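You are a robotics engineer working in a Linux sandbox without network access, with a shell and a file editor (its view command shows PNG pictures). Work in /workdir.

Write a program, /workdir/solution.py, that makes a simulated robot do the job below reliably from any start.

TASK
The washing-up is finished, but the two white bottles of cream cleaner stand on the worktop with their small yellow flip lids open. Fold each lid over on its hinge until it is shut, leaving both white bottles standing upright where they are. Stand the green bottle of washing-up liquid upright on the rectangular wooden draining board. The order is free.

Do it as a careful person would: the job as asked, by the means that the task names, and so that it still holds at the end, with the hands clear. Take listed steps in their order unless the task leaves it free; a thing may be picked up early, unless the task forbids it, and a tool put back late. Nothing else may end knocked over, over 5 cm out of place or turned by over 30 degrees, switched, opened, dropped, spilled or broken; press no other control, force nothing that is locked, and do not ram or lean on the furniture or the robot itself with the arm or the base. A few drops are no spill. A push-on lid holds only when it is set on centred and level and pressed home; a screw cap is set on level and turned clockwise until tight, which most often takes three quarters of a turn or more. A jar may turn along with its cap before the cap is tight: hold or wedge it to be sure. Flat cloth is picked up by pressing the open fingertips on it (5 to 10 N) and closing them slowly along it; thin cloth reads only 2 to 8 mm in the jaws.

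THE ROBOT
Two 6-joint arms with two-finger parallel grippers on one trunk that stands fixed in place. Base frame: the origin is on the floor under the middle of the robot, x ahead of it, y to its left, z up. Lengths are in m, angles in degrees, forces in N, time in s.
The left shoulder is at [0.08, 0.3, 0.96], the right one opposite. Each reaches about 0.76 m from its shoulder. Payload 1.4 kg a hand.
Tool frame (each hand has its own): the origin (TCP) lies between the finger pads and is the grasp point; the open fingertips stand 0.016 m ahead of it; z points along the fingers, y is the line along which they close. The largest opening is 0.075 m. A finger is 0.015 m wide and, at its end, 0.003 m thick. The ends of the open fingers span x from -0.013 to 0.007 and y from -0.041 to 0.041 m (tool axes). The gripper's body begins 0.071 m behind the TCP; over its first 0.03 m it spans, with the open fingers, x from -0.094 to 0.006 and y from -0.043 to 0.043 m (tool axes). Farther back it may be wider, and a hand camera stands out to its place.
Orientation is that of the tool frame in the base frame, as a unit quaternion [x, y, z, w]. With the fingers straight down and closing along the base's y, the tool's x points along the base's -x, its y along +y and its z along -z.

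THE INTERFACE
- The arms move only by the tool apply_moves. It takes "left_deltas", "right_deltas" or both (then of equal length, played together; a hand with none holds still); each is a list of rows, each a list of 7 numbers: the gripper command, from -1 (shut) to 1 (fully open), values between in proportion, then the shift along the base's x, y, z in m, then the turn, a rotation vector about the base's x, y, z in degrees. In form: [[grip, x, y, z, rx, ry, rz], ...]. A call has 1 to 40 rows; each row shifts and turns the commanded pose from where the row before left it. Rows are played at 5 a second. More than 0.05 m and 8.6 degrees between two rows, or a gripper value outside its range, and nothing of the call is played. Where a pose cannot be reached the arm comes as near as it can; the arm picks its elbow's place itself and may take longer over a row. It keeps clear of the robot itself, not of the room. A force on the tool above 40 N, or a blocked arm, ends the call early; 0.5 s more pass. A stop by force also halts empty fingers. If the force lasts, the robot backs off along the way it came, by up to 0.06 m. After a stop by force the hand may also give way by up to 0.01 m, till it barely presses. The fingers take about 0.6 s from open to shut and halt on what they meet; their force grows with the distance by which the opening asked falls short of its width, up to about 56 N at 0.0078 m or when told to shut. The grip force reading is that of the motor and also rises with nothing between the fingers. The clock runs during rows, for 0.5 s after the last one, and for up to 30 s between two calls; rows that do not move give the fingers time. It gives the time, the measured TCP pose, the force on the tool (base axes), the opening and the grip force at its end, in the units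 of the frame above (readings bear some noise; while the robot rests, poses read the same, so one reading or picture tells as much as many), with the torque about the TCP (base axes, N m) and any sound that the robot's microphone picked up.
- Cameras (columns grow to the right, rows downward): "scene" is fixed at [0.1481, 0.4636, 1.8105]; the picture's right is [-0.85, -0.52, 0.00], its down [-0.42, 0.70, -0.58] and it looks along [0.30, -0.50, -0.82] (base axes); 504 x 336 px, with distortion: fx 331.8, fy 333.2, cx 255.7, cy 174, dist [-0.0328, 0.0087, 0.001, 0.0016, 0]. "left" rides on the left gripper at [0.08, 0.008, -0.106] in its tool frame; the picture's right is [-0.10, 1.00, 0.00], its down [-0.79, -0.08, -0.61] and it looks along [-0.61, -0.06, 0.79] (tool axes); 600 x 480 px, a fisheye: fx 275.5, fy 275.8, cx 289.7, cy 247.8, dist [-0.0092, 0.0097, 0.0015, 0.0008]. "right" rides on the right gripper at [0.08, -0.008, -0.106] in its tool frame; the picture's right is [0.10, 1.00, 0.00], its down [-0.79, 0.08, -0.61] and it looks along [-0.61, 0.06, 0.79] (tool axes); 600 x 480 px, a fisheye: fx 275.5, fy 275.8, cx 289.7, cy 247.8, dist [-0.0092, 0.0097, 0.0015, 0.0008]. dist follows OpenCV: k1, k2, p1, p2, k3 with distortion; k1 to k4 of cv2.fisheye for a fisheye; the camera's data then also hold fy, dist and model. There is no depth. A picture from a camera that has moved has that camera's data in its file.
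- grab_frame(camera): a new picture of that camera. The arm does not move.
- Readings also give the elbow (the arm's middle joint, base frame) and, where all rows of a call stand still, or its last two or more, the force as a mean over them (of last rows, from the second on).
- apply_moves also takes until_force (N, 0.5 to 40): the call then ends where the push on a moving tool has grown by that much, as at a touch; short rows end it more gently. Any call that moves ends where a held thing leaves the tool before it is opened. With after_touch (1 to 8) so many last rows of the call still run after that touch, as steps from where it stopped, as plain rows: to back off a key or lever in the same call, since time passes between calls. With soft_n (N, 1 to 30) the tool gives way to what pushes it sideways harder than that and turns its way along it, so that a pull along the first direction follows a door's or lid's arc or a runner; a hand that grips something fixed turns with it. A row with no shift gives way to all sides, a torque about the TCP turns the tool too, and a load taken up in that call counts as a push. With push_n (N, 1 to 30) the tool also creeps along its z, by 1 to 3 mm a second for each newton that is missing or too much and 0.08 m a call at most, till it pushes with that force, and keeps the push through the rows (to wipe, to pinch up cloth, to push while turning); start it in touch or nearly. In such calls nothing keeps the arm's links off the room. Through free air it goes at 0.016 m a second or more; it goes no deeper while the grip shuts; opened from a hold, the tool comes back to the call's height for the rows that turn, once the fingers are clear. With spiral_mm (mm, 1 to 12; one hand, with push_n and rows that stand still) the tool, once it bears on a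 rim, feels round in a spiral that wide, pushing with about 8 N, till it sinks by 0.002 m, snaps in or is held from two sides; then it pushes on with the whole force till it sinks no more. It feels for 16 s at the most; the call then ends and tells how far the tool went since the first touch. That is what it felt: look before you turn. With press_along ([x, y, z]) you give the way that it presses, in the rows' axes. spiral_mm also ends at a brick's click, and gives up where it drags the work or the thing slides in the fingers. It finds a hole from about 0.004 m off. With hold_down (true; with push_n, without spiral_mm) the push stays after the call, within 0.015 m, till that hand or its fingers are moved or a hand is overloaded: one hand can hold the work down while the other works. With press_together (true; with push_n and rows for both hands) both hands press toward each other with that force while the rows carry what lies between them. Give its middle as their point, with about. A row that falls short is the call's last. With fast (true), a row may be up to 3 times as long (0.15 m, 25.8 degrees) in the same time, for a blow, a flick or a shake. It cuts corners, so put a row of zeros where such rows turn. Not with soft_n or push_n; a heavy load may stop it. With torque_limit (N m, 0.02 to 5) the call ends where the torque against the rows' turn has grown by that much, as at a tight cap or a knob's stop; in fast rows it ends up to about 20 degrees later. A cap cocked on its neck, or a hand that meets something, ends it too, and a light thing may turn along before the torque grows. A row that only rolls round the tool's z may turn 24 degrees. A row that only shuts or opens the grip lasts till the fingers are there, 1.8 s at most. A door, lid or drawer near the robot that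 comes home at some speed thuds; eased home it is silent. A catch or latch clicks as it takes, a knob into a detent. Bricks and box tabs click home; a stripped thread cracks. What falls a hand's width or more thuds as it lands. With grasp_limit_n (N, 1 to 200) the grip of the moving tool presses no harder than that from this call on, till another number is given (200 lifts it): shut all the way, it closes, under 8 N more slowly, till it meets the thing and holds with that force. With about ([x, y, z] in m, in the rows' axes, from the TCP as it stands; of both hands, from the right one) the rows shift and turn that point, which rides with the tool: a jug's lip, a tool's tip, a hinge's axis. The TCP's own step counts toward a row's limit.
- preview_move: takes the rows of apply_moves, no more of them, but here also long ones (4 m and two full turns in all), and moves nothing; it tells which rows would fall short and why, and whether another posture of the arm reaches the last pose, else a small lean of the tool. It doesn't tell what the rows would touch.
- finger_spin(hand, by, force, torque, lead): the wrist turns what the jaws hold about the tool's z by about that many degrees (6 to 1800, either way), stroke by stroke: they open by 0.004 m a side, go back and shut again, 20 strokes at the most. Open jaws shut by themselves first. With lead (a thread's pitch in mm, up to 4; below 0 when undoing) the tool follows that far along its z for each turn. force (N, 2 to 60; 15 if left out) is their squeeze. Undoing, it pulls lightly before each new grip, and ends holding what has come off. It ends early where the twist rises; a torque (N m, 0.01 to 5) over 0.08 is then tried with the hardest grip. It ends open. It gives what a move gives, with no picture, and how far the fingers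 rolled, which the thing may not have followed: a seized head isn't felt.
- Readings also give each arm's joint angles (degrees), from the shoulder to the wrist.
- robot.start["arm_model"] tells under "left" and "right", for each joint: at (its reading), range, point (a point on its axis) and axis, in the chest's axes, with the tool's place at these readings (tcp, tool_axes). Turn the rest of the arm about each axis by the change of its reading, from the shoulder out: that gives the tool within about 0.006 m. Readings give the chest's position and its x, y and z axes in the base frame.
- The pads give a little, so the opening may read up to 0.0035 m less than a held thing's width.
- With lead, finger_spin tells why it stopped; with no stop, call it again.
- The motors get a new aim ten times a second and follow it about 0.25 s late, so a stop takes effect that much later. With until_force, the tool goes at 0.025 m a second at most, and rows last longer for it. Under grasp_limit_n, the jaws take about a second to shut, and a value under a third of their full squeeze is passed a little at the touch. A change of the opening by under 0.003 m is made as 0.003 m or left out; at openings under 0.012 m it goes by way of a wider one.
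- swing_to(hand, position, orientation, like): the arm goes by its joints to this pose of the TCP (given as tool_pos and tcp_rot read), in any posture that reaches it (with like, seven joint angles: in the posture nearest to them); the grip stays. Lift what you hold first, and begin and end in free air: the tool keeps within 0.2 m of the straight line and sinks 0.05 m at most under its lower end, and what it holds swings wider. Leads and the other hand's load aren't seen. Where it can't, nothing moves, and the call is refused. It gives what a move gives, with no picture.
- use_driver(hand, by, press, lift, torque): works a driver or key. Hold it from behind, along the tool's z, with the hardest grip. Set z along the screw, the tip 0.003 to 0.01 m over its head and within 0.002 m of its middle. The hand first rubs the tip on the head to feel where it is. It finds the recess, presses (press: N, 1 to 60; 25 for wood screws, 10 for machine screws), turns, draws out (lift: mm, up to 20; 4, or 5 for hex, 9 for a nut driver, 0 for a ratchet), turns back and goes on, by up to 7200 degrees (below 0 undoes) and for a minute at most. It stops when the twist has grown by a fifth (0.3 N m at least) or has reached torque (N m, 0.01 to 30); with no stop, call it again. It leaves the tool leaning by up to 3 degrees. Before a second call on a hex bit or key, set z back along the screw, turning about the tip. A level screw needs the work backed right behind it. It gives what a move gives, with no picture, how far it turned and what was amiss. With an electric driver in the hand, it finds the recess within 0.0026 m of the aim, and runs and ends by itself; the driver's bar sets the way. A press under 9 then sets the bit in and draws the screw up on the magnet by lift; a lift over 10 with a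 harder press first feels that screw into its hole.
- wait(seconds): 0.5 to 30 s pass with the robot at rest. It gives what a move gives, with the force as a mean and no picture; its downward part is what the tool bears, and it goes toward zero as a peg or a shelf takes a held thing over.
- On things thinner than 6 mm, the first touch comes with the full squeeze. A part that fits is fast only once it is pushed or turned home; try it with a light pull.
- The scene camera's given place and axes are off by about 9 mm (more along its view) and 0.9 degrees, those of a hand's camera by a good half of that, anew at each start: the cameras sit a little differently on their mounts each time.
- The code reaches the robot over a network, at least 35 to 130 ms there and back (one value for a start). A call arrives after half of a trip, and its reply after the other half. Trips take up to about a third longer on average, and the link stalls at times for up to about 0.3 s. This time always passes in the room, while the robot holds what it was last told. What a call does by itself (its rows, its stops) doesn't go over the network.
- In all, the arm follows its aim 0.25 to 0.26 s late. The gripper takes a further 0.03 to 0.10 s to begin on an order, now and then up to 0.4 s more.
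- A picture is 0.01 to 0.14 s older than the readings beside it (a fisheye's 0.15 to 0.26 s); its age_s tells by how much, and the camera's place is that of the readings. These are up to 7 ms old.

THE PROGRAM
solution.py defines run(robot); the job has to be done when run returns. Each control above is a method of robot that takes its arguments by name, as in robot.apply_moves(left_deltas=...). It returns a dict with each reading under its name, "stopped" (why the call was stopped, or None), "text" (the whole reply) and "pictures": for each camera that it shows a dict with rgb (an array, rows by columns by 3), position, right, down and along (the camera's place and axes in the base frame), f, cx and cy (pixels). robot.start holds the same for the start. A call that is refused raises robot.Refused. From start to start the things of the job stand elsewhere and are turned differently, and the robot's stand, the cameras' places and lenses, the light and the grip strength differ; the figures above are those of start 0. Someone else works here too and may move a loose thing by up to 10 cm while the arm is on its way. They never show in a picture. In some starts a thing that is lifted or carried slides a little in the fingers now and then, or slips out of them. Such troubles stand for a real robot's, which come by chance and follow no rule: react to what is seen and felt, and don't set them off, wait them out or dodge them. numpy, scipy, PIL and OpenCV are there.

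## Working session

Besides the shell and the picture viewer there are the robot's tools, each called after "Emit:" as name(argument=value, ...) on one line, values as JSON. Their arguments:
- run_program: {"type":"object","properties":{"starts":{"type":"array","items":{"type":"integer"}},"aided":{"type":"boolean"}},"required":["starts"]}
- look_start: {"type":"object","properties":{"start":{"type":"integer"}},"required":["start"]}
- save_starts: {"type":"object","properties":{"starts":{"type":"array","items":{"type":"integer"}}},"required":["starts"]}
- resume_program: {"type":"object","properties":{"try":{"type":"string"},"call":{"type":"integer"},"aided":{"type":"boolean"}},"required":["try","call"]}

Start 0 reads:
time: 0.0
left_tool_pos: [0.3064, 0.2998, 0.8861]
left_tcp_rot: [0.005, 1.0, 0.003, 0.003]
left_wrist_force: [1.7, -0.2, -0.4]
left_ft_torque: [0.01, 0.0, -0.01]
left_grip_width: 0.075
left_grasp_force: 0.2
left_joint angles: [0.3, 7.7, 0.0, 118.2, 53.8, 90.4, -0.2]
left_elbow: [0.116, 0.3, 1.222]
right_tool_pos: [0.3083, -0.2998, 0.8849]
right_tcp_rot: [-0.005, 1.0, -0.003, 0.005]
right_wrist_force: [1.0, -0.9, 0.4]
right_ft_torque: [-0.01, 0.0, 0.01]
right_grip_width: 0.075
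right_grasp_force: 0.2
right_joint angles: [0.3, 7.9, 0.0, 118.2, 53.3, 90.3, -0.3]
right_elbow: [0.1159, -0.3001, 1.2208]
chest position: [-0.0001, 0.0003, 0.96]
chest axes: [[1.0, 0.0, 0.0], [0.0, 1.0, 0.0], [0.0, 0.0, 1.0]]
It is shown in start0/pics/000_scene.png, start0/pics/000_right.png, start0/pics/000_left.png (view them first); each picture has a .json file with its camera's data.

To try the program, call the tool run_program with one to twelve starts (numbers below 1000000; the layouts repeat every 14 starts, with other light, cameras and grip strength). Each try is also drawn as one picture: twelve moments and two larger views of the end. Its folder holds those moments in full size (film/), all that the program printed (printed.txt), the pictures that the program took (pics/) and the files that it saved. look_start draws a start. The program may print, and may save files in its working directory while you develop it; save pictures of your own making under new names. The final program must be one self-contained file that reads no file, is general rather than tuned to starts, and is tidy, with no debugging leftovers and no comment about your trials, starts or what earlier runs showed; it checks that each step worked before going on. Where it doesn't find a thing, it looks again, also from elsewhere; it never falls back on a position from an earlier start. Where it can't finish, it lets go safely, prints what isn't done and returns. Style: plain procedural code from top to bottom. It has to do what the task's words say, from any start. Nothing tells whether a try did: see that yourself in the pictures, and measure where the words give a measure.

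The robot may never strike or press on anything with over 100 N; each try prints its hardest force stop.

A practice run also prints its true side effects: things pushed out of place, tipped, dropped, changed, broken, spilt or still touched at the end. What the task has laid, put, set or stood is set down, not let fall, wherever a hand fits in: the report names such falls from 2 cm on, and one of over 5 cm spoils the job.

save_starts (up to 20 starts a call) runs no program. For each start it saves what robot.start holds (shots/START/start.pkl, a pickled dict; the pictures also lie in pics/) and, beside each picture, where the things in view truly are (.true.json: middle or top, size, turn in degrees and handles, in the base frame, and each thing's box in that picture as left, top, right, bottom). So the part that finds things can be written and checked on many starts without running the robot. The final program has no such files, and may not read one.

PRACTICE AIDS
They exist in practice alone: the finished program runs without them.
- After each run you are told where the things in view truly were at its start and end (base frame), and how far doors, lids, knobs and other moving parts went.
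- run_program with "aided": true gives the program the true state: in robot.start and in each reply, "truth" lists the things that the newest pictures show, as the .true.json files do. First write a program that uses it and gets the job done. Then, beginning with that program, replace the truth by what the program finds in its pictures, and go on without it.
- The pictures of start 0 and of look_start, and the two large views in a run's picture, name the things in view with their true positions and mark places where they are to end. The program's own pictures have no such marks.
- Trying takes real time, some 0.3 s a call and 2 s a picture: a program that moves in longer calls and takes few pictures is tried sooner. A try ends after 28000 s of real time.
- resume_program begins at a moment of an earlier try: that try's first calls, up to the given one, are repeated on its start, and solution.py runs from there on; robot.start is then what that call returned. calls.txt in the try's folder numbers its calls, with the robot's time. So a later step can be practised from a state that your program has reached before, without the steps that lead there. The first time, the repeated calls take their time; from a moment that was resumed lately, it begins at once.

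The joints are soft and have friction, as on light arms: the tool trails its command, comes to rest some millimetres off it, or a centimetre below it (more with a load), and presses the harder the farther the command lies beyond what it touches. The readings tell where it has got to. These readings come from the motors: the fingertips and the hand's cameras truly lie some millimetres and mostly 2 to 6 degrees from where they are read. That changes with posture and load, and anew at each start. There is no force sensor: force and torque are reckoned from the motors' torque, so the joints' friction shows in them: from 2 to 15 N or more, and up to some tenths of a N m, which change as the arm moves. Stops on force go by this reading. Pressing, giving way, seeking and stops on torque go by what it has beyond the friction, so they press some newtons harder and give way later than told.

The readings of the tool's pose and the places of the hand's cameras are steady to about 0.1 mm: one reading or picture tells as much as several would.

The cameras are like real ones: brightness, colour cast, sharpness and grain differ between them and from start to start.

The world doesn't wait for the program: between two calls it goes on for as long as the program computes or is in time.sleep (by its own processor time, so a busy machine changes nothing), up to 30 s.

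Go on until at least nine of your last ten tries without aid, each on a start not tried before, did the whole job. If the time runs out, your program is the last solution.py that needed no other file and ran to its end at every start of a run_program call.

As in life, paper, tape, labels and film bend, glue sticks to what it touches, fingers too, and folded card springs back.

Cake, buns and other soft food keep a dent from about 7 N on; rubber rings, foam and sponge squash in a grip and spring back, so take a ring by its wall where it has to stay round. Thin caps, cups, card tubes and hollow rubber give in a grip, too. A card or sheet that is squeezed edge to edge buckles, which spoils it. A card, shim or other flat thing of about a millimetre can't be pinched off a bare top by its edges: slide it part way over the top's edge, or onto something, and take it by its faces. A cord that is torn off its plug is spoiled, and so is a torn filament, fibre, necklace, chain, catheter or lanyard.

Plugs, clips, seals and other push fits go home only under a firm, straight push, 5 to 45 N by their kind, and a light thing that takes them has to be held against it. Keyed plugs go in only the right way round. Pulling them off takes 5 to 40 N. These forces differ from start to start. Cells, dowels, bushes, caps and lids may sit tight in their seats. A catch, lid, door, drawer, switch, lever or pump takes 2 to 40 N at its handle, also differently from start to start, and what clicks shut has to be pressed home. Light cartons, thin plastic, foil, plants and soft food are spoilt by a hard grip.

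```bash
cd /workdir && ls -laR . | head -50 && cat start0/pics/*.json; nproc; python3 -c "import cv2, scipy, numpy; print(cv2.__version__, scipy.__version__, numpy.__version__)"; pip list 2>/dev/null
```

```text
.:
total 16
drwxr-xr-x  4 agent agent 4096 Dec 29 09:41 .
drwxr-xr-x 22 root  root  4096 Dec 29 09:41 ..
drwxr-xr-x  2 agent agent 4096 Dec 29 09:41 pics
drwxr-xr-x  3 agent agent 4096 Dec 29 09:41 start0

./pics:
total 8
drwxr-xr-x 2 agent agent 4096 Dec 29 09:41 .
drwxr-xr-x 4 agent agent 4096 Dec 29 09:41 ..

./start0:
total 12
drwxr-xr-x 3 agent agent 4096 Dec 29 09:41 .
drwxr-xr-x 4 agent agent 4096 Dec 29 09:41 ..
drwxr-xr-x 2 agent agent 4096 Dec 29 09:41 pics

./start0/pics:
total 1088
drwxr-xr-x 2 agent agent   4096 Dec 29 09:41 .
drwxr-xr-x 3 agent agent   4096 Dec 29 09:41 ..
-rw-r--r-- 1 agent agent    272 Jan  1  1970 000_left.json
-rw-r--r-- 1 agent agent 411831 Jan  1  1970 000_left.png
-rw-r--r-- 1 agent agent    276 Jan  1  1970 000_right.json
-rw-r--r-- 1 agent agent 395248 Jan  1  1970 000_right.png
-rw-r--r-- 1 agent agent    275 Jan  1  1970 000_scene.json
-rw-r--r-- 1 agent agent 280315 Jan  1  1970 000_scene.png
{"position": [0.2255, 0.3091, 0.9913], "right": [0.1083, 0.9941, 0.0077], "down": [0.782, -0.09, 0.6168], "along": [0.6138, -0.0607, -0.7872], "f": 275.5, "cx": 289.7, "cy": 247.8, "fy": 275.8, "dist": [-0.0092, 0.0097, 0.0015, 0.0008], "model": "fisheye", "age_s": 0.212}{"position": [0.2271, -0.3073, 0.9913], "right": [-0.1062, 0.9943, -0.0066], "down": [0.7787, 0.0874, 0.6213], "along": [0.6183, 0.0609, -0.7836], "f": 275.5, "cx": 289.7, "cy": 247.8, "fy": 275.8, "dist": [-0.0092, 0.0097, 0.0015, 0.0008], "model": "fisheye", "age_s": 0.228}{"position": [0.1481, 0.4636, 1.8105], "right": [-0.8548, -0.5189, 0.0], "down": [-0.423, 0.6968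, -0.5792], "along": [0.3006, -0.4952, -0.8152], "f": 331.8, "cx": 255.7, "cy": 174.0, "fy": 333.2, "dist": [-0.0328, 0.0087, 0.001, 0.0016, 0], "model": "radial", "age_s": 0.108}2
4.12.0 1.16.1 2.3.5
```

View /workdir/start0/pics/000_scene.png

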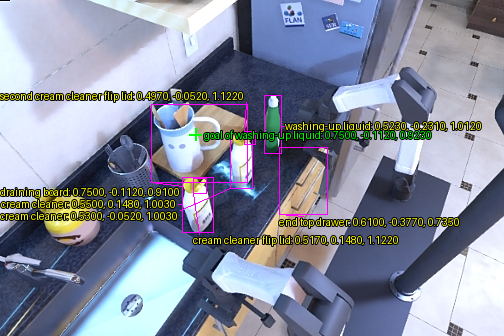

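View /workdir/start0/pics/000_right.png

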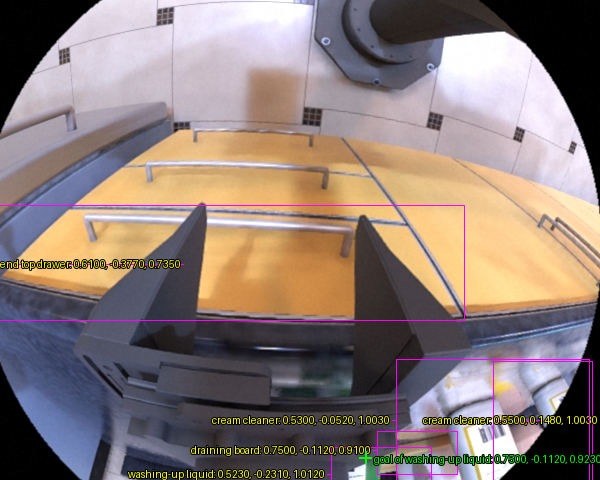

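View /workdir/start0/pics/000_left.png

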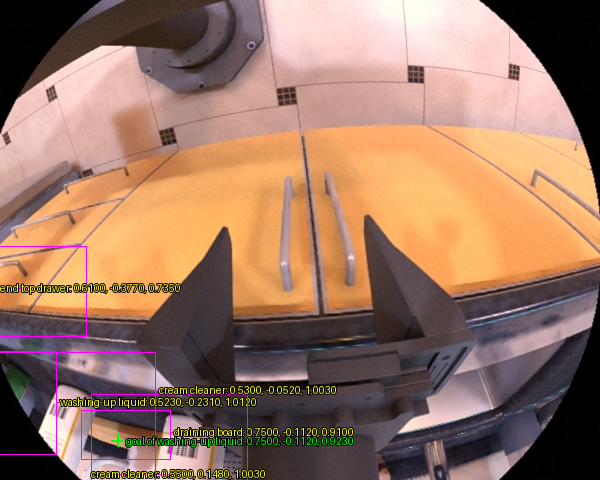

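Emit:
save_starts(starts=[0,1,2,3,4,5,6,7,8,9,10,11,12,13,14,15,16,17,18,19])

```text
shots/0: start.pkl, pics/000_scene.true.json, pics/000_right.true.json, pics/000_left.true.json
shots/1: start.pkl, pics/000_scene.true.json, pics/000_right.true.json, pics/000_left.true.json
shots/2: start.pkl, pics/000_scene.true.json, pics/000_right.true.json, pics/000_left.true.json
shots/3: start.pkl, pics/000_scene.true.json, pics/000_right.true.json, pics/000_left.true.json
shots/4: start.pkl, pics/000_scene.true.json, pics/000_right.true.json, pics/000_left.true.json
shots/5: start.pkl, pics/000_scene.true.json, pics/000_right.true.json, pics/000_left.true.json
shots/6: start.pkl, pics/000_scene.true.json, pics/000_right.true.json, pics/000_left.true.json
shots/7: start.pkl, pics/000_scene.true.json, pics/000_right.true.json, pics/000_left.true.json
shots/8: start.pkl, pics/000_scene.true.json, pics/000_right.true.json, pics/000_left.true.json
shots/9: start.pkl, pics/000_scene.true.json, pics/000_right.true.json, pics/000_left.true.json
shots/10: start.pkl, pics/000_scene.true.json, pics/000_right.true.json, pics/000_left.true.json
shots/11: start.pkl, pics/000_scene.true.json, pics/000_right.true.json, pics/000_left.true.json
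shots/12: start.pkl, pics/000_scene.true.json, pics/000_right.true.json, pics/000_left.true.json
shots/13: start.pkl, pics/000_scene.true.json, pics/000_right.true.json, pics/000_left.true.json
shots/14: start.pkl, pics/000_scene.true.json, pics/000_right.true.json, pics/000_left.true.json
shots/15: start.pkl, pics/000_scene.true.json, pics/000_right.true.json, pics/000_left.true.json
shots/16: start.pkl, pics/000_scene.true.json, pics/000_right.true.json, pics/000_left.true.json
shots/17: start.pkl, pics/000_scene.true.json, pics/000_right.true.json, pics/000_left.true.json
shots/18: start.pkl, pics/000_scene.true.json, pics/000_right.true.json, pics/000_left.true.json
shots/19: start.pkl, pics/000_scene.true.json, pics/000_right.true.json, pics/000_left.true.json
```

```bash
cd /workdir && mkdir -p tmp && python3 -c "
import pickle, numpy as np, cv2
ims=[]
for s in range(20):
    d=pickle.load(open(f'shots/{s}/start.pkl','rb'))
    im=d['pictures']['scene']['rgb'][:,:,::-1].copy()
    cv2.putText(im,str(s),(5,25),0,0.9,(0,0,255),2)
    ims.append(im)
    print(s,im.shape,d['pictures']['scene']['position'],d['pictures']['scene']['along'],d['pictures']['scene']['f'], d['left_tool_pos'], d['chest position'])
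for k in range(3):
    g=ims[k*6:k*6+6]
    cv2.imwrite(f'tmp/m{k}.png',np.vstack([np.hstack(g[:3]),np.hstack(g[3:])]))
"

```

```text
0 (336, 504, 3) [0.1481 0.4636 1.8105] [ 0.3006 -0.4952 -0.8152] 331.8 [0.3064, 0.2998, 0.8861] [-0.0001, 0.0003, 0.96]
1 (336, 504, 3) [ 0.2288 -0.5612  1.7691] [ 0.3372  0.6347 -0.6953] 388.8 [0.3022, 0.2984, 0.8846] [-0.0001, -0.0002, 0.9599]
2 (336, 504, 3) [7.0000e-04 9.5140e-01 1.7619e+00] [ 0.3248 -0.7651 -0.5559] 432.6 [0.3058, 0.2998, 0.885] [0.0, 0.0, 0.9601]
3 (336, 504, 3) [0.0189 0.5771 2.11  ] [ 0.3388 -0.4077 -0.8479] 444.5 [0.3053, 0.2988, 0.8848] [-0.0, 0.0, 0.9599]
4 (336, 504, 3) [0.2061 0.5325 1.7957] [ 0.224  -0.5601 -0.7976] 339.4 [0.3087, 0.2979, 0.8857] [-0.0001, 0.0001, 0.96]
5 (336, 504, 3) [-0.0522 -0.7856  1.9257] [ 0.412   0.6066 -0.6799] 424.0 [0.3066, 0.2992, 0.8853] [0.0, 0.0001, 0.9601]
6 (336, 504, 3) [0.15   0.5435 1.7816] [ 0.2342 -0.6143 -0.7535] 356.7 [0.3057, 0.301, 1.0333] [-0.0001, -0.0, 0.9601]
7 (336, 504, 3) [ 0.1206 -0.8409  1.9597] [ 0.2649  0.6651 -0.6982] 411.3 [0.3064, 0.2999, 0.8844] [-0.0001, 0.0001, 0.9601]
8 (336, 504, 3) [-0.2516  0.6117  2.01  ] [ 0.5321 -0.4076 -0.7421] 444.5 [0.2386, 0.462, 1.0338] [0.0002, -0.0001, 0.9601]
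9 (336, 504, 3) [0.2672 0.7169 1.6664] [ 0.1548 -0.8397 -0.5204] 444.5 [0.3058, 0.3024, 1.032] [-0.0001, -0.0001, 0.96]
10 (336, 504, 3) [0.0379 0.8643 1.9181] [ 0.3146 -0.6864 -0.6556] 444.5 [0.3069, 0.301, 1.0331] [-0.0, -0.0001, 0.9601]
11 (336, 504, 3) [0.1442 0.4608 1.8376] [ 0.3528 -0.3537 -0.8663] 441.8 [0.3056, 0.2997, 0.8849] [0.0001, -0.0001, 0.96]
12 (336, 504, 3) [-0.0581 -0.503   1.7166] [ 0.6286  0.4529 -0.6322] 422.1 [0.3074, 0.298, 0.8851] [0.0001, -0.0, 0.9602]
13 (336, 504, 3) [0.205  0.4165 1.876 ] [ 0.2777 -0.5772 -0.7679] 444.5 [0.3065, 0.2983, 0.8846] [-0.0, 0.0, 0.9601]
14 (336, 504, 3) [0.2262 0.4379 1.8684] [ 0.2647 -0.5704 -0.7775] 444.5 [0.3065, 0.3025, 0.8854] [0.0001, 0.0, 0.9599]
15 (336, 504, 3) [-0.0919 -0.8634  1.7827] [ 0.4441  0.6866 -0.5757] 420.7 [0.3026, 0.3012, 0.8846] [0.0001, -0.0001, 0.96]
16 (336, 504, 3) [-0.0723 -0.4431  1.7264] [ 0.6792  0.4354 -0.5908] 444.5 [0.3057, 0.2977, 0.8852] [0.0, -0.0001, 0.9601]
17 (336, 504, 3) [0.2576 0.6893 1.6385] [ 0.2427 -0.7829 -0.5729] 444.5 [0.3038, 0.3006, 0.8841] [-0.0001, 0.0, 0.96]
18 (336, 504, 3) [-0.008   0.8656  1.8692] [ 0.3409 -0.6804 -0.6488] 444.5 [0.3084, 0.2979, 0.8858] [-0.0, 0.0, 0.96]
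19 (336, 504, 3) [-0.006   0.5795  1.58  ] [ 0.4825 -0.647  -0.5904] 312.0 [0.3061, 0.3002, 0.885] [0.0001, -0.0, 0.9597]
```

View /workdir/tmp/m0.png

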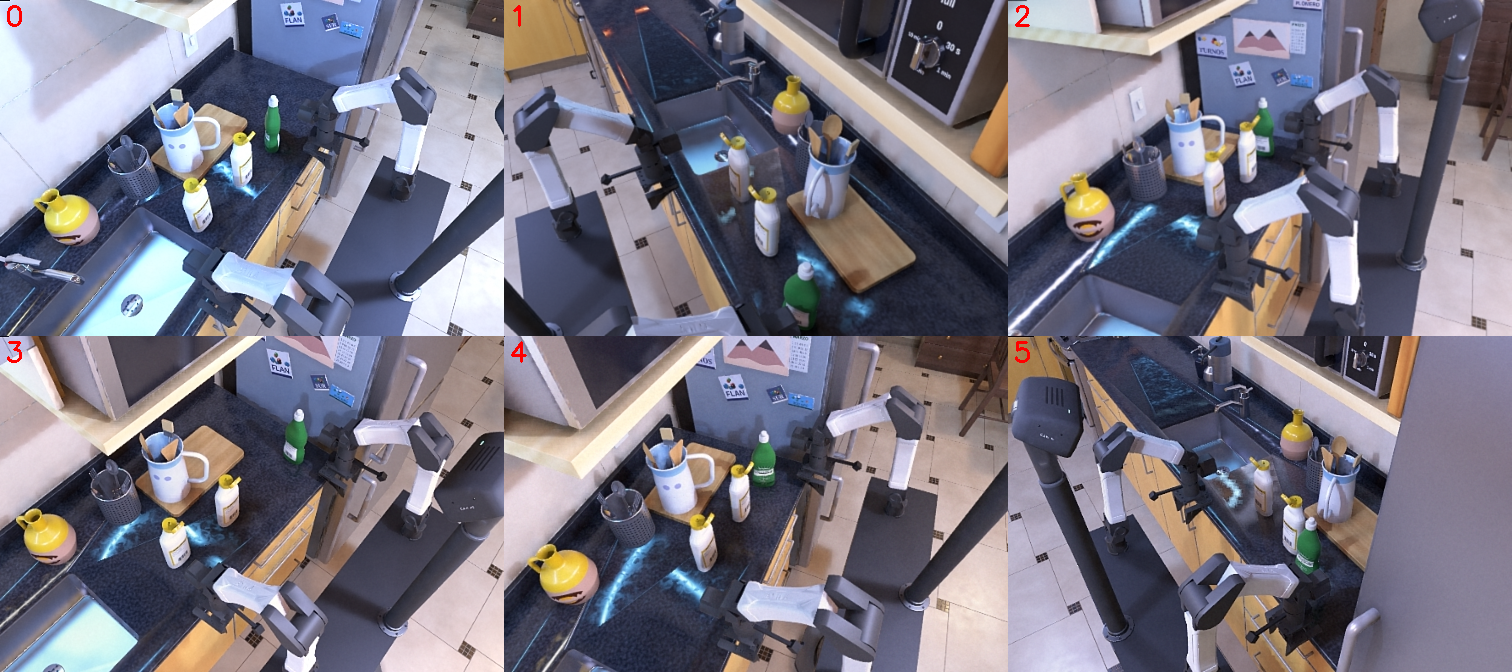

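View /workdir/tmp/m1.png

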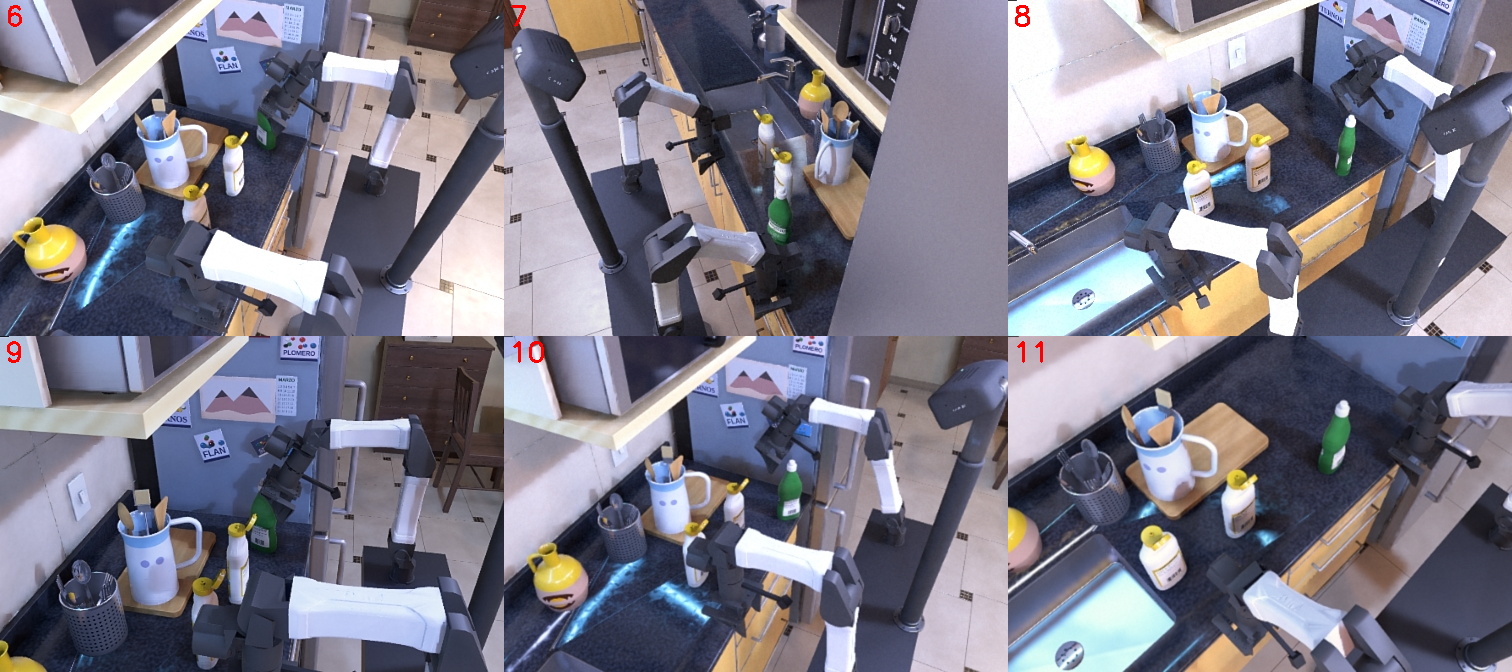

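View /workdir/tmp/m2.png

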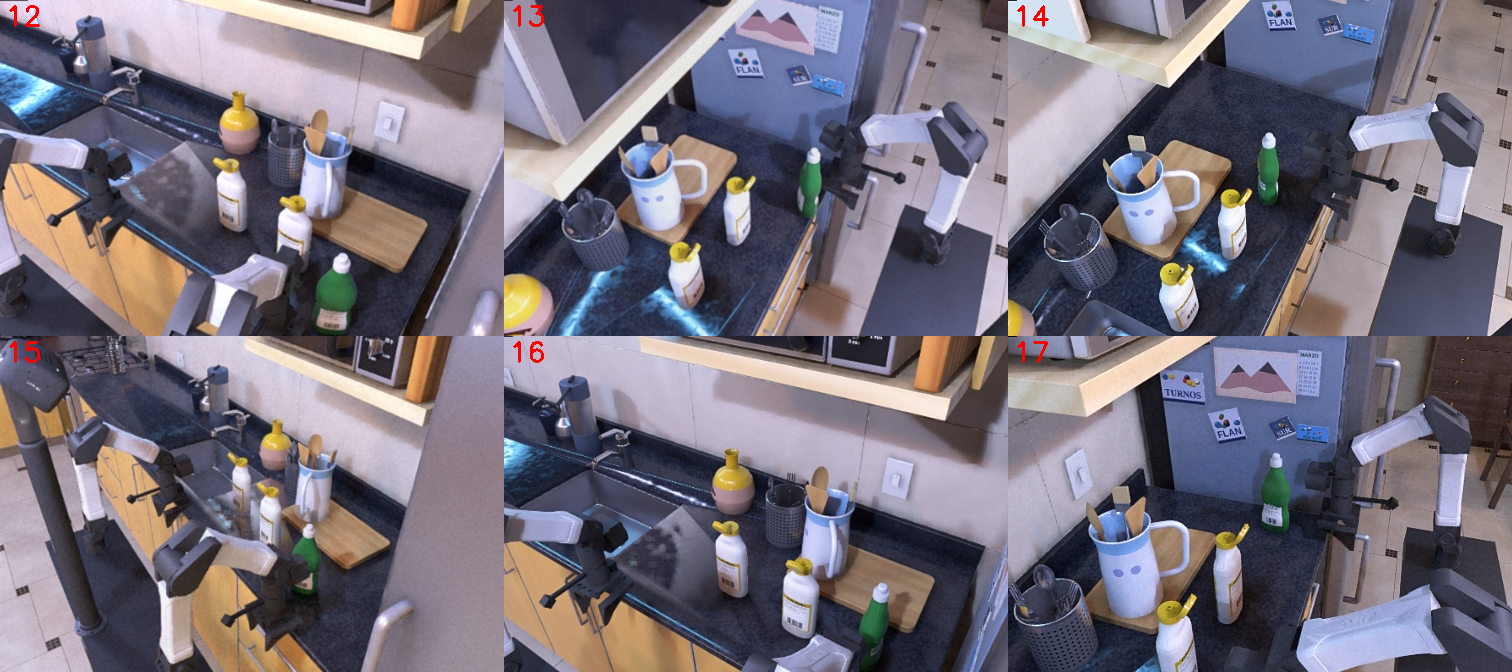

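```bash
cd /workdir && python3 -c "
import json,pickle
for s in range(20):
    t=json.load(open(f'shots/{s}/pics/000_scene.true.json'))
    d=pickle.load(open(f'shots/{s}/start.pkl','rb'))
    print('---',s, d['left_tool_pos'], d['right_tool_pos'])
    for x in t['things']:
        if 'drawer' in x['name']: continue
        print('  ',x['name'][:28].ljust(28),x['centre'],x.get('size',x.get('pivot')),x.get('yaw',x.get('axis')),x.get('now',x.get('foot_top_z')))
"

```

```text
--- 0 [0.3064, 0.2998, 0.8861] [0.3083, -0.2998, 0.8849]
   cream cleaner flip lid       [0.517, 0.148, 1.122] [0.53, 0.148, 1.107] [0.0, -1.0, 0.0] 120.0
   second cream cleaner flip li [0.497, -0.052, 1.122] [0.51, -0.052, 1.107] [0.0, -1.0, 0.0] 120.0
   washing-up liquid            [0.523, -0.231, 1.012] [0.078, 0.05, 0.225] 124.0 [0.9, 1.125]
   draining board               [0.75, -0.112, 0.91] [0.34, 0.2, 0.02] -90.0 [0.9, 0.92]
   cream cleaner                [0.55, 0.148, 1.003] [0.08, 0.046, 0.205] 90.0 [0.9, 1.105]
   cream cleaner                [0.53, -0.052, 1.003] [0.08, 0.046, 0.205] 90.0 [0.9, 1.105]
--- 1 [0.3022, 0.2984, 0.8846] [0.3048, -0.3011, 0.8839]
   cream cleaner flip lid       [0.517, 0.17, 1.122] [0.53, 0.17, 1.107] [0.0, -1.0, 0.0] 120.0
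   second cream cleaner flip li [0.497, -0.03, 1.122] [0.51, -0.03, 1.107] [0.0, -1.0, 0.0] 120.0
   washing-up liquid            [0.498, -0.241, 1.012] [0.078, 0.05, 0.225] 124.0 [0.9, 1.125]
   draining board               [0.75, -0.09, 0.91] [0.34, 0.2, 0.02] -90.0 [0.9, 0.92]
   cream cleaner                [0.55, 0.17, 1.003] [0.08, 0.046, 0.205] 90.0 [0.9, 1.105]
   cream cleaner                [0.53, -0.03, 1.003] [0.08, 0.046, 0.205] 90.0 [0.9, 1.105]
   sink cupboard right door     [0.423, 0.198, 0.481] [0.414, -0.01, 0.118] [0.0, 0.0, 1.0] 0.0
--- 2 [0.3058, 0.2998, 0.885] [0.3071, -0.2984, 0.8845]
   cream cleaner flip lid       [0.517, 0.047, 1.122] [0.53, 0.047, 1.107] [0.0, -1.0, 0.0] 120.0
   second cream cleaner flip li [0.497, -0.153, 1.122] [0.51, -0.153, 1.107] [0.0, -1.0, 0.0] 120.0
   washing-up liquid            [0.54, -0.318, 1.012] [0.078, 0.05, 0.225] 2.0 [0.9, 1.125]
   draining board               [0.75, -0.213, 0.91] [0.34, 0.2, 0.02] -90.0 [0.9, 0.92]
   cream cleaner                [0.53, -0.153, 1.003] [0.08, 0.046, 0.205] 90.0 [0.9, 1.105]
   magnetic card                [0.457, -0.498, 1.13] [0.085, 0.045, 0.003] -180.0 [1.108, 1.153]
   cream cleaner                [0.55, 0.047, 1.003] [0.08, 0.046, 0.205] 90.0 [0.9, 1.105]
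   magnetic card                [0.541, -0.498, 1.135] [0.06, 0.055, 0.003] 180.0 [1.097, 1.174]
   sink cupboard right door     [0.423, 0.298, 0.481] [0.414, 0.09, 0.118] [0.0, 0.0, 1.0] 0.0
--- 3 [0.3053, 0.2988, 0.8848] [0.3067, -0.2986, 0.8848]
   cream cleaner flip lid       [0.517, 0.264, 1.122] [0.53, 0.264, 1.107] [0.0, -1.0, 0.0] 120.0
   second cream cleaner flip li [0.497, 0.064, 1.122] [0.51, 0.064, 1.107] [0.0, -1.0, 0.0] 120.0
   washing-up liquid            [0.521, -0.265, 1.012] [0.078, 0.05, 0.225] -9.0 [0.9, 1.125]
   draining board               [0.75, 0.004, 0.91] [0.34, 0.2, 0.02] -90.0 [0.9, 0.92]
   cream cleaner                [0.55, 0.264, 1.003] [0.08, 0.046, 0.205] 90.0 [0.9, 1.105]
   magnetic card                [0.457, -0.398, 1.13] [0.085, 0.045, 0.003] -180.0 [1.108, 1.153]
   cream cleaner                [0.53, 0.064, 1.003] [0.08, 0.046, 0.205] 90.0 [0.9, 1.105]
   magnetic card                [0.541, -0.398, 1.135] [0.06, 0.055, 0.003] 180.0 [1.097, 1.174]
   sink cupboard right door     [0.423, 0.398, 0.481] [0.414, 0.19, 0.118] [0.0, 0.0, 1.0] 0.0
--- 4 [0.3087, 0.2979, 0.8857] [0.3064, -0.2998, 0.8845]
   cream cleaner flip lid       [0.517, 0.141, 1.122] [0.53, 0.141, 1.107] [0.0, -1.0, 0.0] 120.0
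   second cream cleaner flip li [0.497, -0.059, 1.122] [0.51, -0.059, 1.107] [0.0, -1.0, 0.0] 120.0
   washing-up liquid            [0.514, -0.214, 1.012] [0.078, 0.05, 0.225] -156.0 [0.9, 1.125]
   draining board               [0.75, -0.119, 0.91] [0.34, 0.2, 0.02] -90.0 [0.9, 0.92]
   magnetic card                [0.457, -0.398, 1.13] [0.085, 0.045, 0.003] -180.0 [1.108, 1.153]
   cream cleaner                [0.55, 0.141, 1.003] [0.08, 0.046, 0.205] 90.0 [0.9, 1.105]
   cream cleaner                [0.53, -0.059, 1.003] [0.08, 0.046, 0.205] 90.0 [0.9, 1.105]
   magnetic card                [0.541, -0.398, 1.135] [0.06, 0.055, 0.003] 180.0 [1.097, 1.174]
   sink cupboard right door     [0.423, 0.398, 0.481] [0.414, 0.19, 0.118] [0.0, 0.0, 1.0] 0.0
--- 5 [0.3066, 0.2992, 0.8853] [0.3057, -0.3019, 0.8842]
   cream cleaner flip lid       [0.517, 0.141, 1.122] [0.53, 0.141, 1.107] [0.0, -1.0, 0.0] 120.0
   second cream cleaner flip li [0.497, -0.059, 1.122] [0.51, -0.059, 1.107] [0.0, -1.0, 0.0] 120.0
   washing-up liquid            [0.506, -0.163, 1.012] [0.078, 0.05, 0.225] -82.0 [0.9, 1.125]
   draining board               [0.75, -0.119, 0.91] [0.34, 0.2, 0.02] -90.0 [0.9, 0.92]
   cream cleaner                [0.55, 0.141, 1.003] [0.08, 0.046, 0.205] 90.0 [0.9, 1.105]
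   cream cleaner                [0.53, -0.059, 1.003] [0.08, 0.046, 0.205] 90.0 [0.9, 1.105]
   sink cupboard right door     [0.423, 0.298, 0.481] [0.414, 0.09, 0.118] [0.0, 0.0, 1.0] 0.0
--- 6 [0.3057, 0.301, 1.0333] [0.3974, -0.2978, 1.0358]
   cream cleaner flip lid       [0.467, 0.093, 1.122] [0.48, 0.093, 1.107] [0.0, -1.0, 0.0] 120.0
   second cream cleaner flip li [0.447, -0.107, 1.122] [0.46, -0.107, 1.107] [0.0, -1.0, 0.0] 120.0
   washing-up liquid            [0.459, -0.332, 1.013] [0.078, 0.05, 0.225] -36.0 [0.9, 1.126]
   draining board               [0.7, -0.167, 0.91] [0.34, 0.2, 0.02] -90.0 [0.9, 0.92]
   magnetic card                [0.407, -0.448, 1.13] [0.085, 0.045, 0.003] -180.0 [1.108, 1.153]
   magnetic card                [0.491, -0.448, 1.135] [0.06, 0.055, 0.003] 180.0 [1.097, 1.174]
   cream cleaner                [0.48, -0.107, 1.003] [0.08, 0.046, 0.205] 90.0 [0.9, 1.105]
   cream cleaner                [0.5, 0.093, 1.003] [0.08, 0.046, 0.205] 90.0 [0.9, 1.105]
   magnetic note pad            [0.426, -0.448, 1.291] [0.058, 0.112, 0.003] -180.0 [1.235, 1.347]
   magnetic card                [0.652, -0.448, 1.121] [0.09, 0.095, 0.003] 180.0 [1.062, 1.18]
   magnetic landscape picture   [0.568, -0.448, 1.274] [0.223, 0.128, 0.003] -180.0 [1.21, 1.338]
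   wooden spatula               [0.652, -0.06, 1.056] [0.265, 0.061, 0.014] 164.0 [0.923, 1.189]
   enamel jug                   [0.656, -0.087, 1.02] [0.195, 0.12, 0.201] -148.0 [0.92, 1.121]
   pastry brush                 [0.701, -0.1, 1.05] [0.252, 0.033, 0.014] -67.0 [0.924, 1.176]
   wooden spoon                 [0.705, -0.036, 1.06] [0.272, 0.05, 0.014] 63.0 [0.924, 1.196]
--- 7 [0.3064, 0.2999, 0.8844] [0.3047, -0.2999, 0.8841]
   cream cleaner flip lid       [0.517, 0.21, 1.122] [0.53, 0.21, 1.107] [0.0, -1.0, 0.0] 120.0
   second cream cleaner flip li [0.497, 0.01, 1.122] [0.51, 0.01, 1.107] [0.0, -1.0, 0.0] 120.0
   washing-up liquid            [0.459, -0.127, 1.012] [0.078, 0.05, 0.225] -64.0 [0.9, 1.125]
   draining board               [0.75, -0.05, 0.91] [0.34, 0.2, 0.02] -90.0 [0.9, 0.92]
   cream cleaner                [0.55, 0.21, 1.003] [0.08, 0.046, 0.205] 90.0 [0.9, 1.105]
   cream cleaner                [0.53, 0.01, 1.003] [0.08, 0.046, 0.205] 90.0 [0.9, 1.105]
   sink cupboard right door     [0.423, 0.198, 0.481] [0.414, -0.01, 0.118] [0.0, 0.0, 1.0] 0.0
--- 8 [0.2386, 0.462, 1.0338] [0.4971, -0.3009, 1.036]
   cream cleaner flip lid       [0.5, 0.27, 1.122] [0.513, 0.27, 1.107] [0.0, -1.0, 0.0] 120.0
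   second cream cleaner flip li [0.48, 0.07, 1.122] [0.493, 0.07, 1.107] [0.0, -1.0, 0.0] 120.0
   washing-up liquid            [0.405, -0.195, 1.012] [0.078, 0.05, 0.225] -48.0 [0.9, 1.125]
   draining board               [0.733, 0.01, 0.91] [0.34, 0.2, 0.02] -90.0 [0.9, 0.92]
   magnetic card                [0.491, -0.448, 1.135] [0.06, 0.055, 0.003] 180.0 [1.097, 1.174]
   magnetic card                [0.652, -0.448, 1.121] [0.09, 0.095, 0.003] 180.0 [1.062, 1.18]
   magnetic landscape picture   [0.568, -0.448, 1.274] [0.223, 0.128, 0.003] -180.0 [1.21, 1.338]
   magnetic note pad            [0.426, -0.448, 1.291] [0.058, 0.112, 0.003] -180.0 [1.235, 1.347]
   cream cleaner                [0.533, 0.27, 1.003] [0.08, 0.046, 0.205] 90.0 [0.9, 1.105]
   magnetic card                [0.781, -0.448, 1.222] [0.13, 0.09, 0.003] -180.0 [1.177, 1.267]
   cream cleaner                [0.513, 0.07, 1.003] [0.08, 0.046, 0.205] 90.0 [0.9, 1.105]
   magnetic card                [0.719, -0.448, 1.369] [0.05, 0.063, 0.003] 180.0 [1.332, 1.405]
   magnetic card                [0.395, -0.448, 1.425] [0.1, 0.07, 0.003] -180.0 [1.39, 1.46]
   magnetic card                [0.788, -0.448, 1.326] [0.05, 0.045, 0.003] 180.0 [1.297, 1.356]
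   pastry brush                 [0.734, 0.077, 1.05] [0.252, 0.033, 0.014] -67.0 [0.924, 1.176]
--- 9 [0.3058, 0.3024, 1.032] [0.398, -0.3016, 1.0354]
   cream cleaner flip lid       [0.467, 0.1, 1.122] [0.48, 0.1, 1.107] [0.0, -1.0, 0.0] 120.0
   second cream cleaner flip li [0.447, -0.1, 1.122] [0.46, -0.1, 1.107] [0.0, -1.0, 0.0] 120.0
   washing-up liquid            [0.455, -0.308, 1.013] [0.078, 0.05, 0.225] -20.0 [0.9, 1.125]
   draining board               [0.7, -0.16, 0.91] [0.34, 0.2, 0.02] -90.0 [0.9, 0.92]
   magnetic card                [0.407, -0.498, 1.13] [0.085, 0.045, 0.003] -180.0 [1.108, 1.153]
   cream cleaner                [0.48, -0.1, 1.003] [0.08, 0.046, 0.205] 90.0 [0.9, 1.105]
   magnetic card                [0.491, -0.498, 1.135] [0.06, 0.055, 0.003] 180.0 [1.097, 1.174]
   cream cleaner                [0.5, 0.1, 1.003] [0.08, 0.046, 0.205] 90.0 [0.9, 1.105]
   magnetic note pad            [0.426, -0.498, 1.291] [0.058, 0.112, 0.003] -180.0 [1.235, 1.347]
   magnetic card                [0.652, -0.498, 1.121] [0.09, 0.095, 0.003] 180.0 [1.062, 1.18]
   magnetic landscape picture   [0.568, -0.498, 1.274] [0.223, 0.128, 0.003] -180.0 [1.21, 1.338]
   wooden spatula               [0.652, -0.053, 1.056] [0.265, 0.061, 0.014] 164.0 [0.923, 1.189]
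   enamel jug                   [0.656, -0.08, 1.02] [0.195, 0.12, 0.201] -148.0 [0.92, 1.121]
   pastry brush                 [0.701, -0.093, 1.05] [0.252, 0.033, 0.014] -67.0 [0.924, 1.176]
   wooden spoon                 [0.705, -0.029, 1.06] [0.272, 0.05, 0.014] 63.0 [0.924, 1.196]
--- 10 [0.3069, 0.301, 1.0331] [0.4975, -0.3016, 1.0344]
   cream cleaner flip lid       [0.517, 0.149, 1.122] [0.53, 0.149, 1.107] [0.0, -1.0, 0.0] 120.0
   second cream cleaner flip li [0.497, -0.051, 1.122] [0.51, -0.051, 1.107] [0.0, -1.0, 0.0] 120.0
   washing-up liquid            [0.412, -0.22, 1.012] [0.078, 0.05, 0.225] 46.0 [0.9, 1.125]
   draining board               [0.75, -0.111, 0.91] [0.34, 0.2, 0.02] -90.0 [0.9, 0.92]
   magnetic card                [0.457, -0.398, 1.13] [0.085, 0.045, 0.003] -180.0 [1.108, 1.153]
   magnetic card                [0.541, -0.398, 1.135] [0.06, 0.055, 0.003] 180.0 [1.097, 1.174]
   magnetic card                [0.702, -0.398, 1.121] [0.09, 0.095, 0.003] 180.0 [1.062, 1.18]
   cream cleaner                [0.53, -0.051, 1.003] [0.08, 0.046, 0.205] 90.0 [0.9, 1.105]
   magnetic note pad            [0.476, -0.398, 1.291] [0.058, 0.112, 0.003] -180.0 [1.235, 1.347]
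   magnetic landscape picture   [0.618, -0.398, 1.274] [0.223, 0.128, 0.003] -180.0 [1.21, 1.338]
   cream cleaner                [0.55, 0.149, 1.003] [0.08, 0.046, 0.205] 90.0 [0.9, 1.105]
   wooden spatula               [0.702, -0.004, 1.056] [0.265, 0.061, 0.014] 164.0 [0.923, 1.189]
   pastry brush                 [0.751, -0.044, 1.05] [0.252, 0.033, 0.014] -67.0 [0.924, 1.176]
   enamel jug                   [0.706, -0.031, 1.02] [0.195, 0.12, 0.201] -148.0 [0.92, 1.121]
   magnetic card                [0.831, -0.398, 1.222] [0.13, 0.09, 0.003] -180.0 [1.177, 1.267]
--- 11 [0.3056, 0.2997, 0.8849] [0.3061, -0.3024, 0.8842]
   cream cleaner flip lid       [0.517, 0.351, 1.122] [0.53, 0.351, 1.107] [0.0, -1.0, 0.0] 120.0
   second cream cleaner flip li [0.497, 0.151, 1.122] [0.51, 0.151, 1.107] [0.0, -1.0, 0.0] 120.0
   washing-up liquid            [0.497, -0.141, 1.012] [0.078, 0.05, 0.225] 98.0 [0.9, 1.125]
   draining board               [0.75, 0.091, 0.91] [0.34, 0.2, 0.02] -90.0 [0.9, 0.92]
   cream cleaner                [0.55, 0.351, 1.003] [0.08, 0.046, 0.205] 90.0 [0.9, 1.105]
   cream cleaner                [0.53, 0.151, 1.003] [0.08, 0.046, 0.205] 90.0 [0.9, 1.105]
   magnetic card                [0.457, -0.498, 1.13] [0.085, 0.045, 0.003] -180.0 [1.108, 1.153]
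   sink cupboard right door     [0.423, 0.298, 0.481] [0.414, 0.09, 0.118] [0.0, 0.0, 1.0] 0.0
   wooden spatula               [0.702, 0.198, 1.056] [0.265, 0.061, 0.014] 164.0 [0.923, 1.189]
--- 12 [0.3074, 0.298, 0.8851] [0.2987, -0.2445, 0.8844]
   cream cleaner flip lid       [0.517, 0.023, 1.122] [0.53, 0.023, 1.107] [0.0, -1.0, 0.0] 120.0
   second cream cleaner flip li [0.497, -0.177, 1.122] [0.51, -0.177, 1.107] [0.0, -1.0, 0.0] 120.0
   washing-up liquid            [0.437, -0.333, 1.012] [0.078, 0.05, 0.225] 117.0 [0.9, 1.125]
   draining board               [0.75, -0.237, 0.91] [0.34, 0.2, 0.02] -90.0 [0.9, 0.92]
   cream cleaner                [0.53, -0.177, 1.003] [0.08, 0.046, 0.205] 90.0 [0.9, 1.105]
   cream cleaner                [0.55, 0.023, 1.003] [0.08, 0.046, 0.205] 90.0 [0.9, 1.105]
   magnetic card                [0.457, -0.498, 1.13] [0.085, 0.045, 0.003] -180.0 [1.108, 1.153]
   sink cupboard right door     [0.423, 0.298, 0.481] [0.414, 0.09, 0.118] [0.0, 0.0, 1.0] 0.0
   magnetic card                [0.541, -0.498, 1.135] [0.06, 0.055, 0.003] 180.0 [1.097, 1.174]
   wooden spatula               [0.702, -0.13, 1.056] [0.265, 0.061, 0.014] 164.0 [0.923, 1.189]
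--- 13 [0.3065, 0.2983, 0.8846] [0.2921, -0.3773, 0.8838]
   cream cleaner flip lid       [0.517, 0.087, 1.122] [0.53, 0.087, 1.107] [0.0, -1.0, 0.0] 120.0
   second cream cleaner flip li [0.497, -0.113, 1.122] [0.51, -0.113, 1.107] [0.0, -1.0, 0.0] 120.0
   washing-up liquid            [0.404, -0.269, 1.012] [0.078, 0.05, 0.225] -59.0 [0.9, 1.125]
   draining board               [0.75, -0.173, 0.91] [0.34, 0.2, 0.02] -90.0 [0.9, 0.92]
   magnetic card                [0.457, -0.498, 1.13] [0.085, 0.045, 0.003] -180.0 [1.108, 1.153]
   cream cleaner                [0.55, 0.087, 1.003] [0.08, 0.046, 0.205] 90.0 [0.9, 1.105]
   cream cleaner                [0.53, -0.113, 1.003] [0.08, 0.046, 0.205] 90.0 [0.9, 1.105]
   magnetic card                [0.541, -0.498, 1.135] [0.06, 0.055, 0.003] 180.0 [1.097, 1.174]
   sink cupboard right door     [0.423, 0.298, 0.481] [0.414, 0.09, 0.118] [0.0, 0.0, 1.0] 0.0
--- 14 [0.3065, 0.3025, 0.8854] [0.3085, -0.3005, 0.8848]
   cream cleaner flip lid       [0.517, 0.148, 1.122] [0.53, 0.148, 1.107] [0.0, -1.0, 0.0] 120.0
   second cream cleaner flip li [0.497, -0.052, 1.122] [0.51, -0.052, 1.107] [0.0, -1.0, 0.0] 120.0
   washing-up liquid            [0.523, -0.231, 1.012] [0.078, 0.05, 0.225] 124.0 [0.9, 1.125]
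   draining board               [0.75, -0.112, 0.91] [0.34, 0.2, 0.02] -90.0 [0.9, 0.92]
   cream cleaner                [0.55, 0.148, 1.003] [0.08, 0.046, 0.205] 90.0 [0.9, 1.105]
   cream cleaner                [0.53, -0.052, 1.003] [0.08, 0.046, 0.205] 90.0 [0.9, 1.105]
--- 15 [0.3026, 0.3012, 0.8846] [0.3045, -0.3012, 0.884]
   cream cleaner flip lid       [0.517, 0.17, 1.122] [0.53, 0.17, 1.107] [0.0, -1.0, 0.0] 120.0
   second cream cleaner flip li [0.497, -0.03, 1.122] [0.51, -0.03, 1.107] [0.0, -1.0, 0.0] 120.0
   washing-up liquid            [0.498, -0.241, 1.012] [0.078, 0.05, 0.225] 124.0 [0.9, 1.125]
   draining board               [0.75, -0.09, 0.91] [0.34, 0.2, 0.02] -90.0 [0.9, 0.92]
   cream cleaner                [0.55, 0.17, 1.003] [0.08, 0.046, 0.205] 90.0 [0.9, 1.105]
   cream cleaner                [0.53, -0.03, 1.003] [0.08, 0.046, 0.205] 90.0 [0.9, 1.105]
   sink cupboard right door     [0.423, 0.198, 0.481] [0.414, -0.01, 0.118] [0.0, 0.0, 1.0] 0.0
--- 16 [0.3057, 0.2977, 0.8852] [0.307, -0.3021, 0.8845]
   cream cleaner flip lid       [0.517, 0.047, 1.122] [0.53, 0.047, 1.107] [0.0, -1.0, 0.0] 120.0
   second cream cleaner flip li [0.497, -0.153, 1.122] [0.51, -0.153, 1.107] [0.0, -1.0, 0.0] 120.0
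   washing-up liquid            [0.54, -0.318, 1.012] [0.078, 0.05, 0.225] 2.0 [0.9, 1.125]
   draining board               [0.75, -0.213, 0.91] [0.34, 0.2, 0.02] -90.0 [0.9, 0.92]
   cream cleaner                [0.53, -0.153, 1.003] [0.08, 0.046, 0.205] 90.0 [0.9, 1.105]
   magnetic card                [0.457, -0.498, 1.13] [0.085, 0.045, 0.003] -180.0 [1.108, 1.153]
   cream cleaner                [0.55, 0.047, 1.003] [0.08, 0.046, 0.205] 90.0 [0.9, 1.105]
   magnetic card                [0.541, -0.498, 1.135] [0.06, 0.055, 0.003] 180.0 [1.097, 1.174]
   sink cupboard right door     [0.423, 0.298, 0.481] [0.414, 0.09, 0.118] [0.0, 0.0, 1.0] 0.0
--- 17 [0.3038, 0.3006, 0.8841] [0.3067, -0.3004, 0.8845]
   cream cleaner flip lid       [0.517, 0.264, 1.122] [0.53, 0.264, 1.107] [0.0, -1.0, 0.0] 120.0
   second cream cleaner flip li [0.497, 0.064, 1.122] [0.51, 0.064, 1.107] [0.0, -1.0, 0.0] 120.0
   washing-up liquid            [0.521, -0.265, 1.012] [0.078, 0.05, 0.225] -9.0 [0.9, 1.125]
   draining board               [0.75, 0.004, 0.91] [0.34, 0.2, 0.02] -90.0 [0.9, 0.92]
   cream cleaner                [0.55, 0.264, 1.003] [0.08, 0.046, 0.205] 90.0 [0.9, 1.105]
   magnetic card                [0.457, -0.398, 1.13] [0.085, 0.045, 0.003] -180.0 [1.108, 1.153]
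   cream cleaner                [0.53, 0.064, 1.003] [0.08, 0.046, 0.205] 90.0 [0.9, 1.105]
   magnetic card                [0.541, -0.398, 1.135] [0.06, 0.055, 0.003] 180.0 [1.097, 1.174]
   sink cupboard right door     [0.423, 0.398, 0.481] [0.414, 0.19, 0.118] [0.0, 0.0, 1.0] 0.0
--- 18 [0.3084, 0.2979, 0.8858] [0.3067, -0.2999, 0.8846]
   cream cleaner flip lid       [0.517, 0.141, 1.122] [0.53, 0.141, 1.107] [0.0, -1.0, 0.0] 120.0
   second cream cleaner flip li [0.497, -0.059, 1.122] [0.51, -0.059, 1.107] [0.0, -1.0, 0.0] 120.0
   washing-up liquid            [0.514, -0.214, 1.012] [0.078, 0.05, 0.225] -156.0 [0.9, 1.125]
   draining board               [0.75, -0.119, 0.91] [0.34, 0.2, 0.02] -90.0 [0.9, 0.92]
   magnetic card                [0.457, -0.398, 1.13] [0.085, 0.045, 0.003] -180.0 [1.108, 1.153]
   cream cleaner                [0.55, 0.141, 1.003] [0.08, 0.046, 0.205] 90.0 [0.9, 1.105]
   cream cleaner                [0.53, -0.059, 1.003] [0.08, 0.046, 0.205] 90.0 [0.9, 1.105]
   magnetic card                [0.541, -0.398, 1.135] [0.06, 0.055, 0.003] 180.0 [1.097, 1.174]
   sink cupboard right door     [0.423, 0.398, 0.481] [0.414, 0.19, 0.118] [0.0, 0.0, 1.0] 0.0
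--- 19 [0.3061, 0.3002, 0.885] [0.3056, -0.2999, 0.8843]
   cream cleaner flip lid       [0.517, 0.141, 1.122] [0.53, 0.141, 1.107] [0.0, -1.0, 0.0] 120.0
   second cream cleaner flip li [0.497, -0.059, 1.122] [0.51, -0.059, 1.107] [0.0, -1.0, 0.0] 120.0
   washing-up liquid            [0.506, -0.163, 1.012] [0.078, 0.05, 0.225] -82.0 [0.9, 1.125]
   draining board               [0.75, -0.119, 0.91] [0.34, 0.2, 0.02] -90.0 [0.9, 0.92]
   cream cleaner                [0.55, 0.141, 1.003] [0.08, 0.046, 0.205] 90.0 [0.9, 1.105]
   cream cleaner                [0.53, -0.059, 1.003] [0.08, 0.046, 0.205] 90.0 [0.9, 1.105]
   magnetic card                [0.457, -0.498, 1.13] [0.085, 0.045, 0.003] -180.0 [1.108, 1.153]
   magnetic card                [0.541, -0.498, 1.135] [0.06, 0.055, 0.003] 180.0 [1.097, 1.174]
   sink cupboard right door     [0.423, 0.298, 0.481] [0.414, 0.09, 0.118] [0.0, 0.0, 1.0] 0.0
```

```bash
cd /workdir && cat > kin.py <<'EOF'
import numpy as np, pickle
from scipy.spatial.transform import Rotation as Rot
from scipy.optimize import least_squares
D=pickle.load(open('/workdir/shots/0/start.pkl','rb'))
CH=np.array([0,0,0.96])
def fk(side,q,model=None):
    m=(model or D['arm_model'])[side]
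    R=np.eye(3); t=np.zeros(3); pts=[]
    for i in range(7):
        p=np.array(m['point'][i]); a=np.array(m['axis'][i])
        pts.append(R@p+t+CH)
        if not a.any(): continue
        Ri=Rot.from_rotvec(a/np.linalg.norm(a)*np.radians(q[i]-m['at'][i])).as_matrix()
        t=R@(p-Ri@p)+t; R=R@Ri
    return R@np.array(m['tcp'])+t+CH, R@np.array(m['tool_axes']).T, pts
def ori(yaw,dip,roll=0):
    # tool z points at azimuth yaw, dip degrees below level
    R0=np.array([[0,0,1],[0,1,0],[-1,0,0]],float)
    return Rot.from_euler('ZY',[yaw,dip],degrees=True).as_matrix()@R0@Rot.from_euler('z',roll,degrees=True).as_matrix()
def ik(side,p,R,q0=None):
    m=D['arm_model'][side]; idx=[0,1,3,4,5,6]
    lo=np.array([m['range'][i][0] for i in idx]); hi=np.array([m['range'][i][1] for i in idx])
    def full(x):
        q=np.zeros(7); q[idx]=x; return q
    def f(x):
        P,Q,_=fk(side,full(x))
        return np.r_[P-p,0.2*Rot.from_matrix(Q@R.T).as_rotvec()]
    r=least_squares(f,np.array([0,0,110,20,90,0.]) if q0 is None else np.array(q0)[idx],bounds=(lo,hi))
    return full(r.x),np.linalg.norm(r.fun)
if __name__=='__main__':
    np.set_printoptions(precision=3,suppress=True,linewidth=150)
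    for dip in (0,15,25,35,45,60,75,90):
        for z in (1.0,1.1,1.2,1.3):
            ok=[x for x in np.arange(0.1,0.9,0.02) if ik('right',np.array([x,-0.3,z]),ori(0,dip))[1]<5e-4]
            print(dip,z,(round(min(ok),2),round(max(ok),2)) if ok else None,end='   ')
        print()
EOF
python3 kin.py
```

```text
0 1.0 (np.float64(0.3), np.float64(0.82))   0 1.1 (np.float64(0.24), np.float64(0.8))   0 1.2 (np.float64(0.1), np.float64(0.74))   0 1.3 (np.float64(0.1), np.float64(0.66))   
15 1.0 (np.float64(0.26), np.float64(0.78))   15 1.1 (np.float64(0.14), np.float64(0.74))   15 1.2 (np.float64(0.1), np.float64(0.68))   15 1.3 (np.float64(0.14), np.float64(0.56))   
25 1.0 (np.float64(0.2), np.float64(0.76))   25 1.1 (np.float64(0.1), np.float64(0.7))   25 1.2 (np.float64(0.12), np.float64(0.62))   25 1.3 (np.float64(0.22), np.float64(0.46))   
35 1.0 (np.float64(0.14), np.float64(0.72))   35 1.1 (np.float64(0.1), np.float64(0.66))   35 1.2 (np.float64(0.16), np.float64(0.56))   35 1.3 None   
45 1.0 (np.float64(0.1), np.float64(0.66))   45 1.1 (np.float64(0.14), np.float64(0.6))   45 1.2 (np.float64(0.24), np.float64(0.48))   45 1.3 None   
60 1.0 (np.float64(0.12), np.float64(0.6))   60 1.1 (np.float64(0.18), np.float64(0.52))   60 1.2 None   60 1.3 None   
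75 1.0 (np.float64(0.14), np.float64(0.52))   75 1.1 None   75 1.2 None   75 1.3 None   
90 1.0 (np.float64(0.16), np.float64(0.4))   90 1.1 None   90 1.2 None   90 1.3 None   
```

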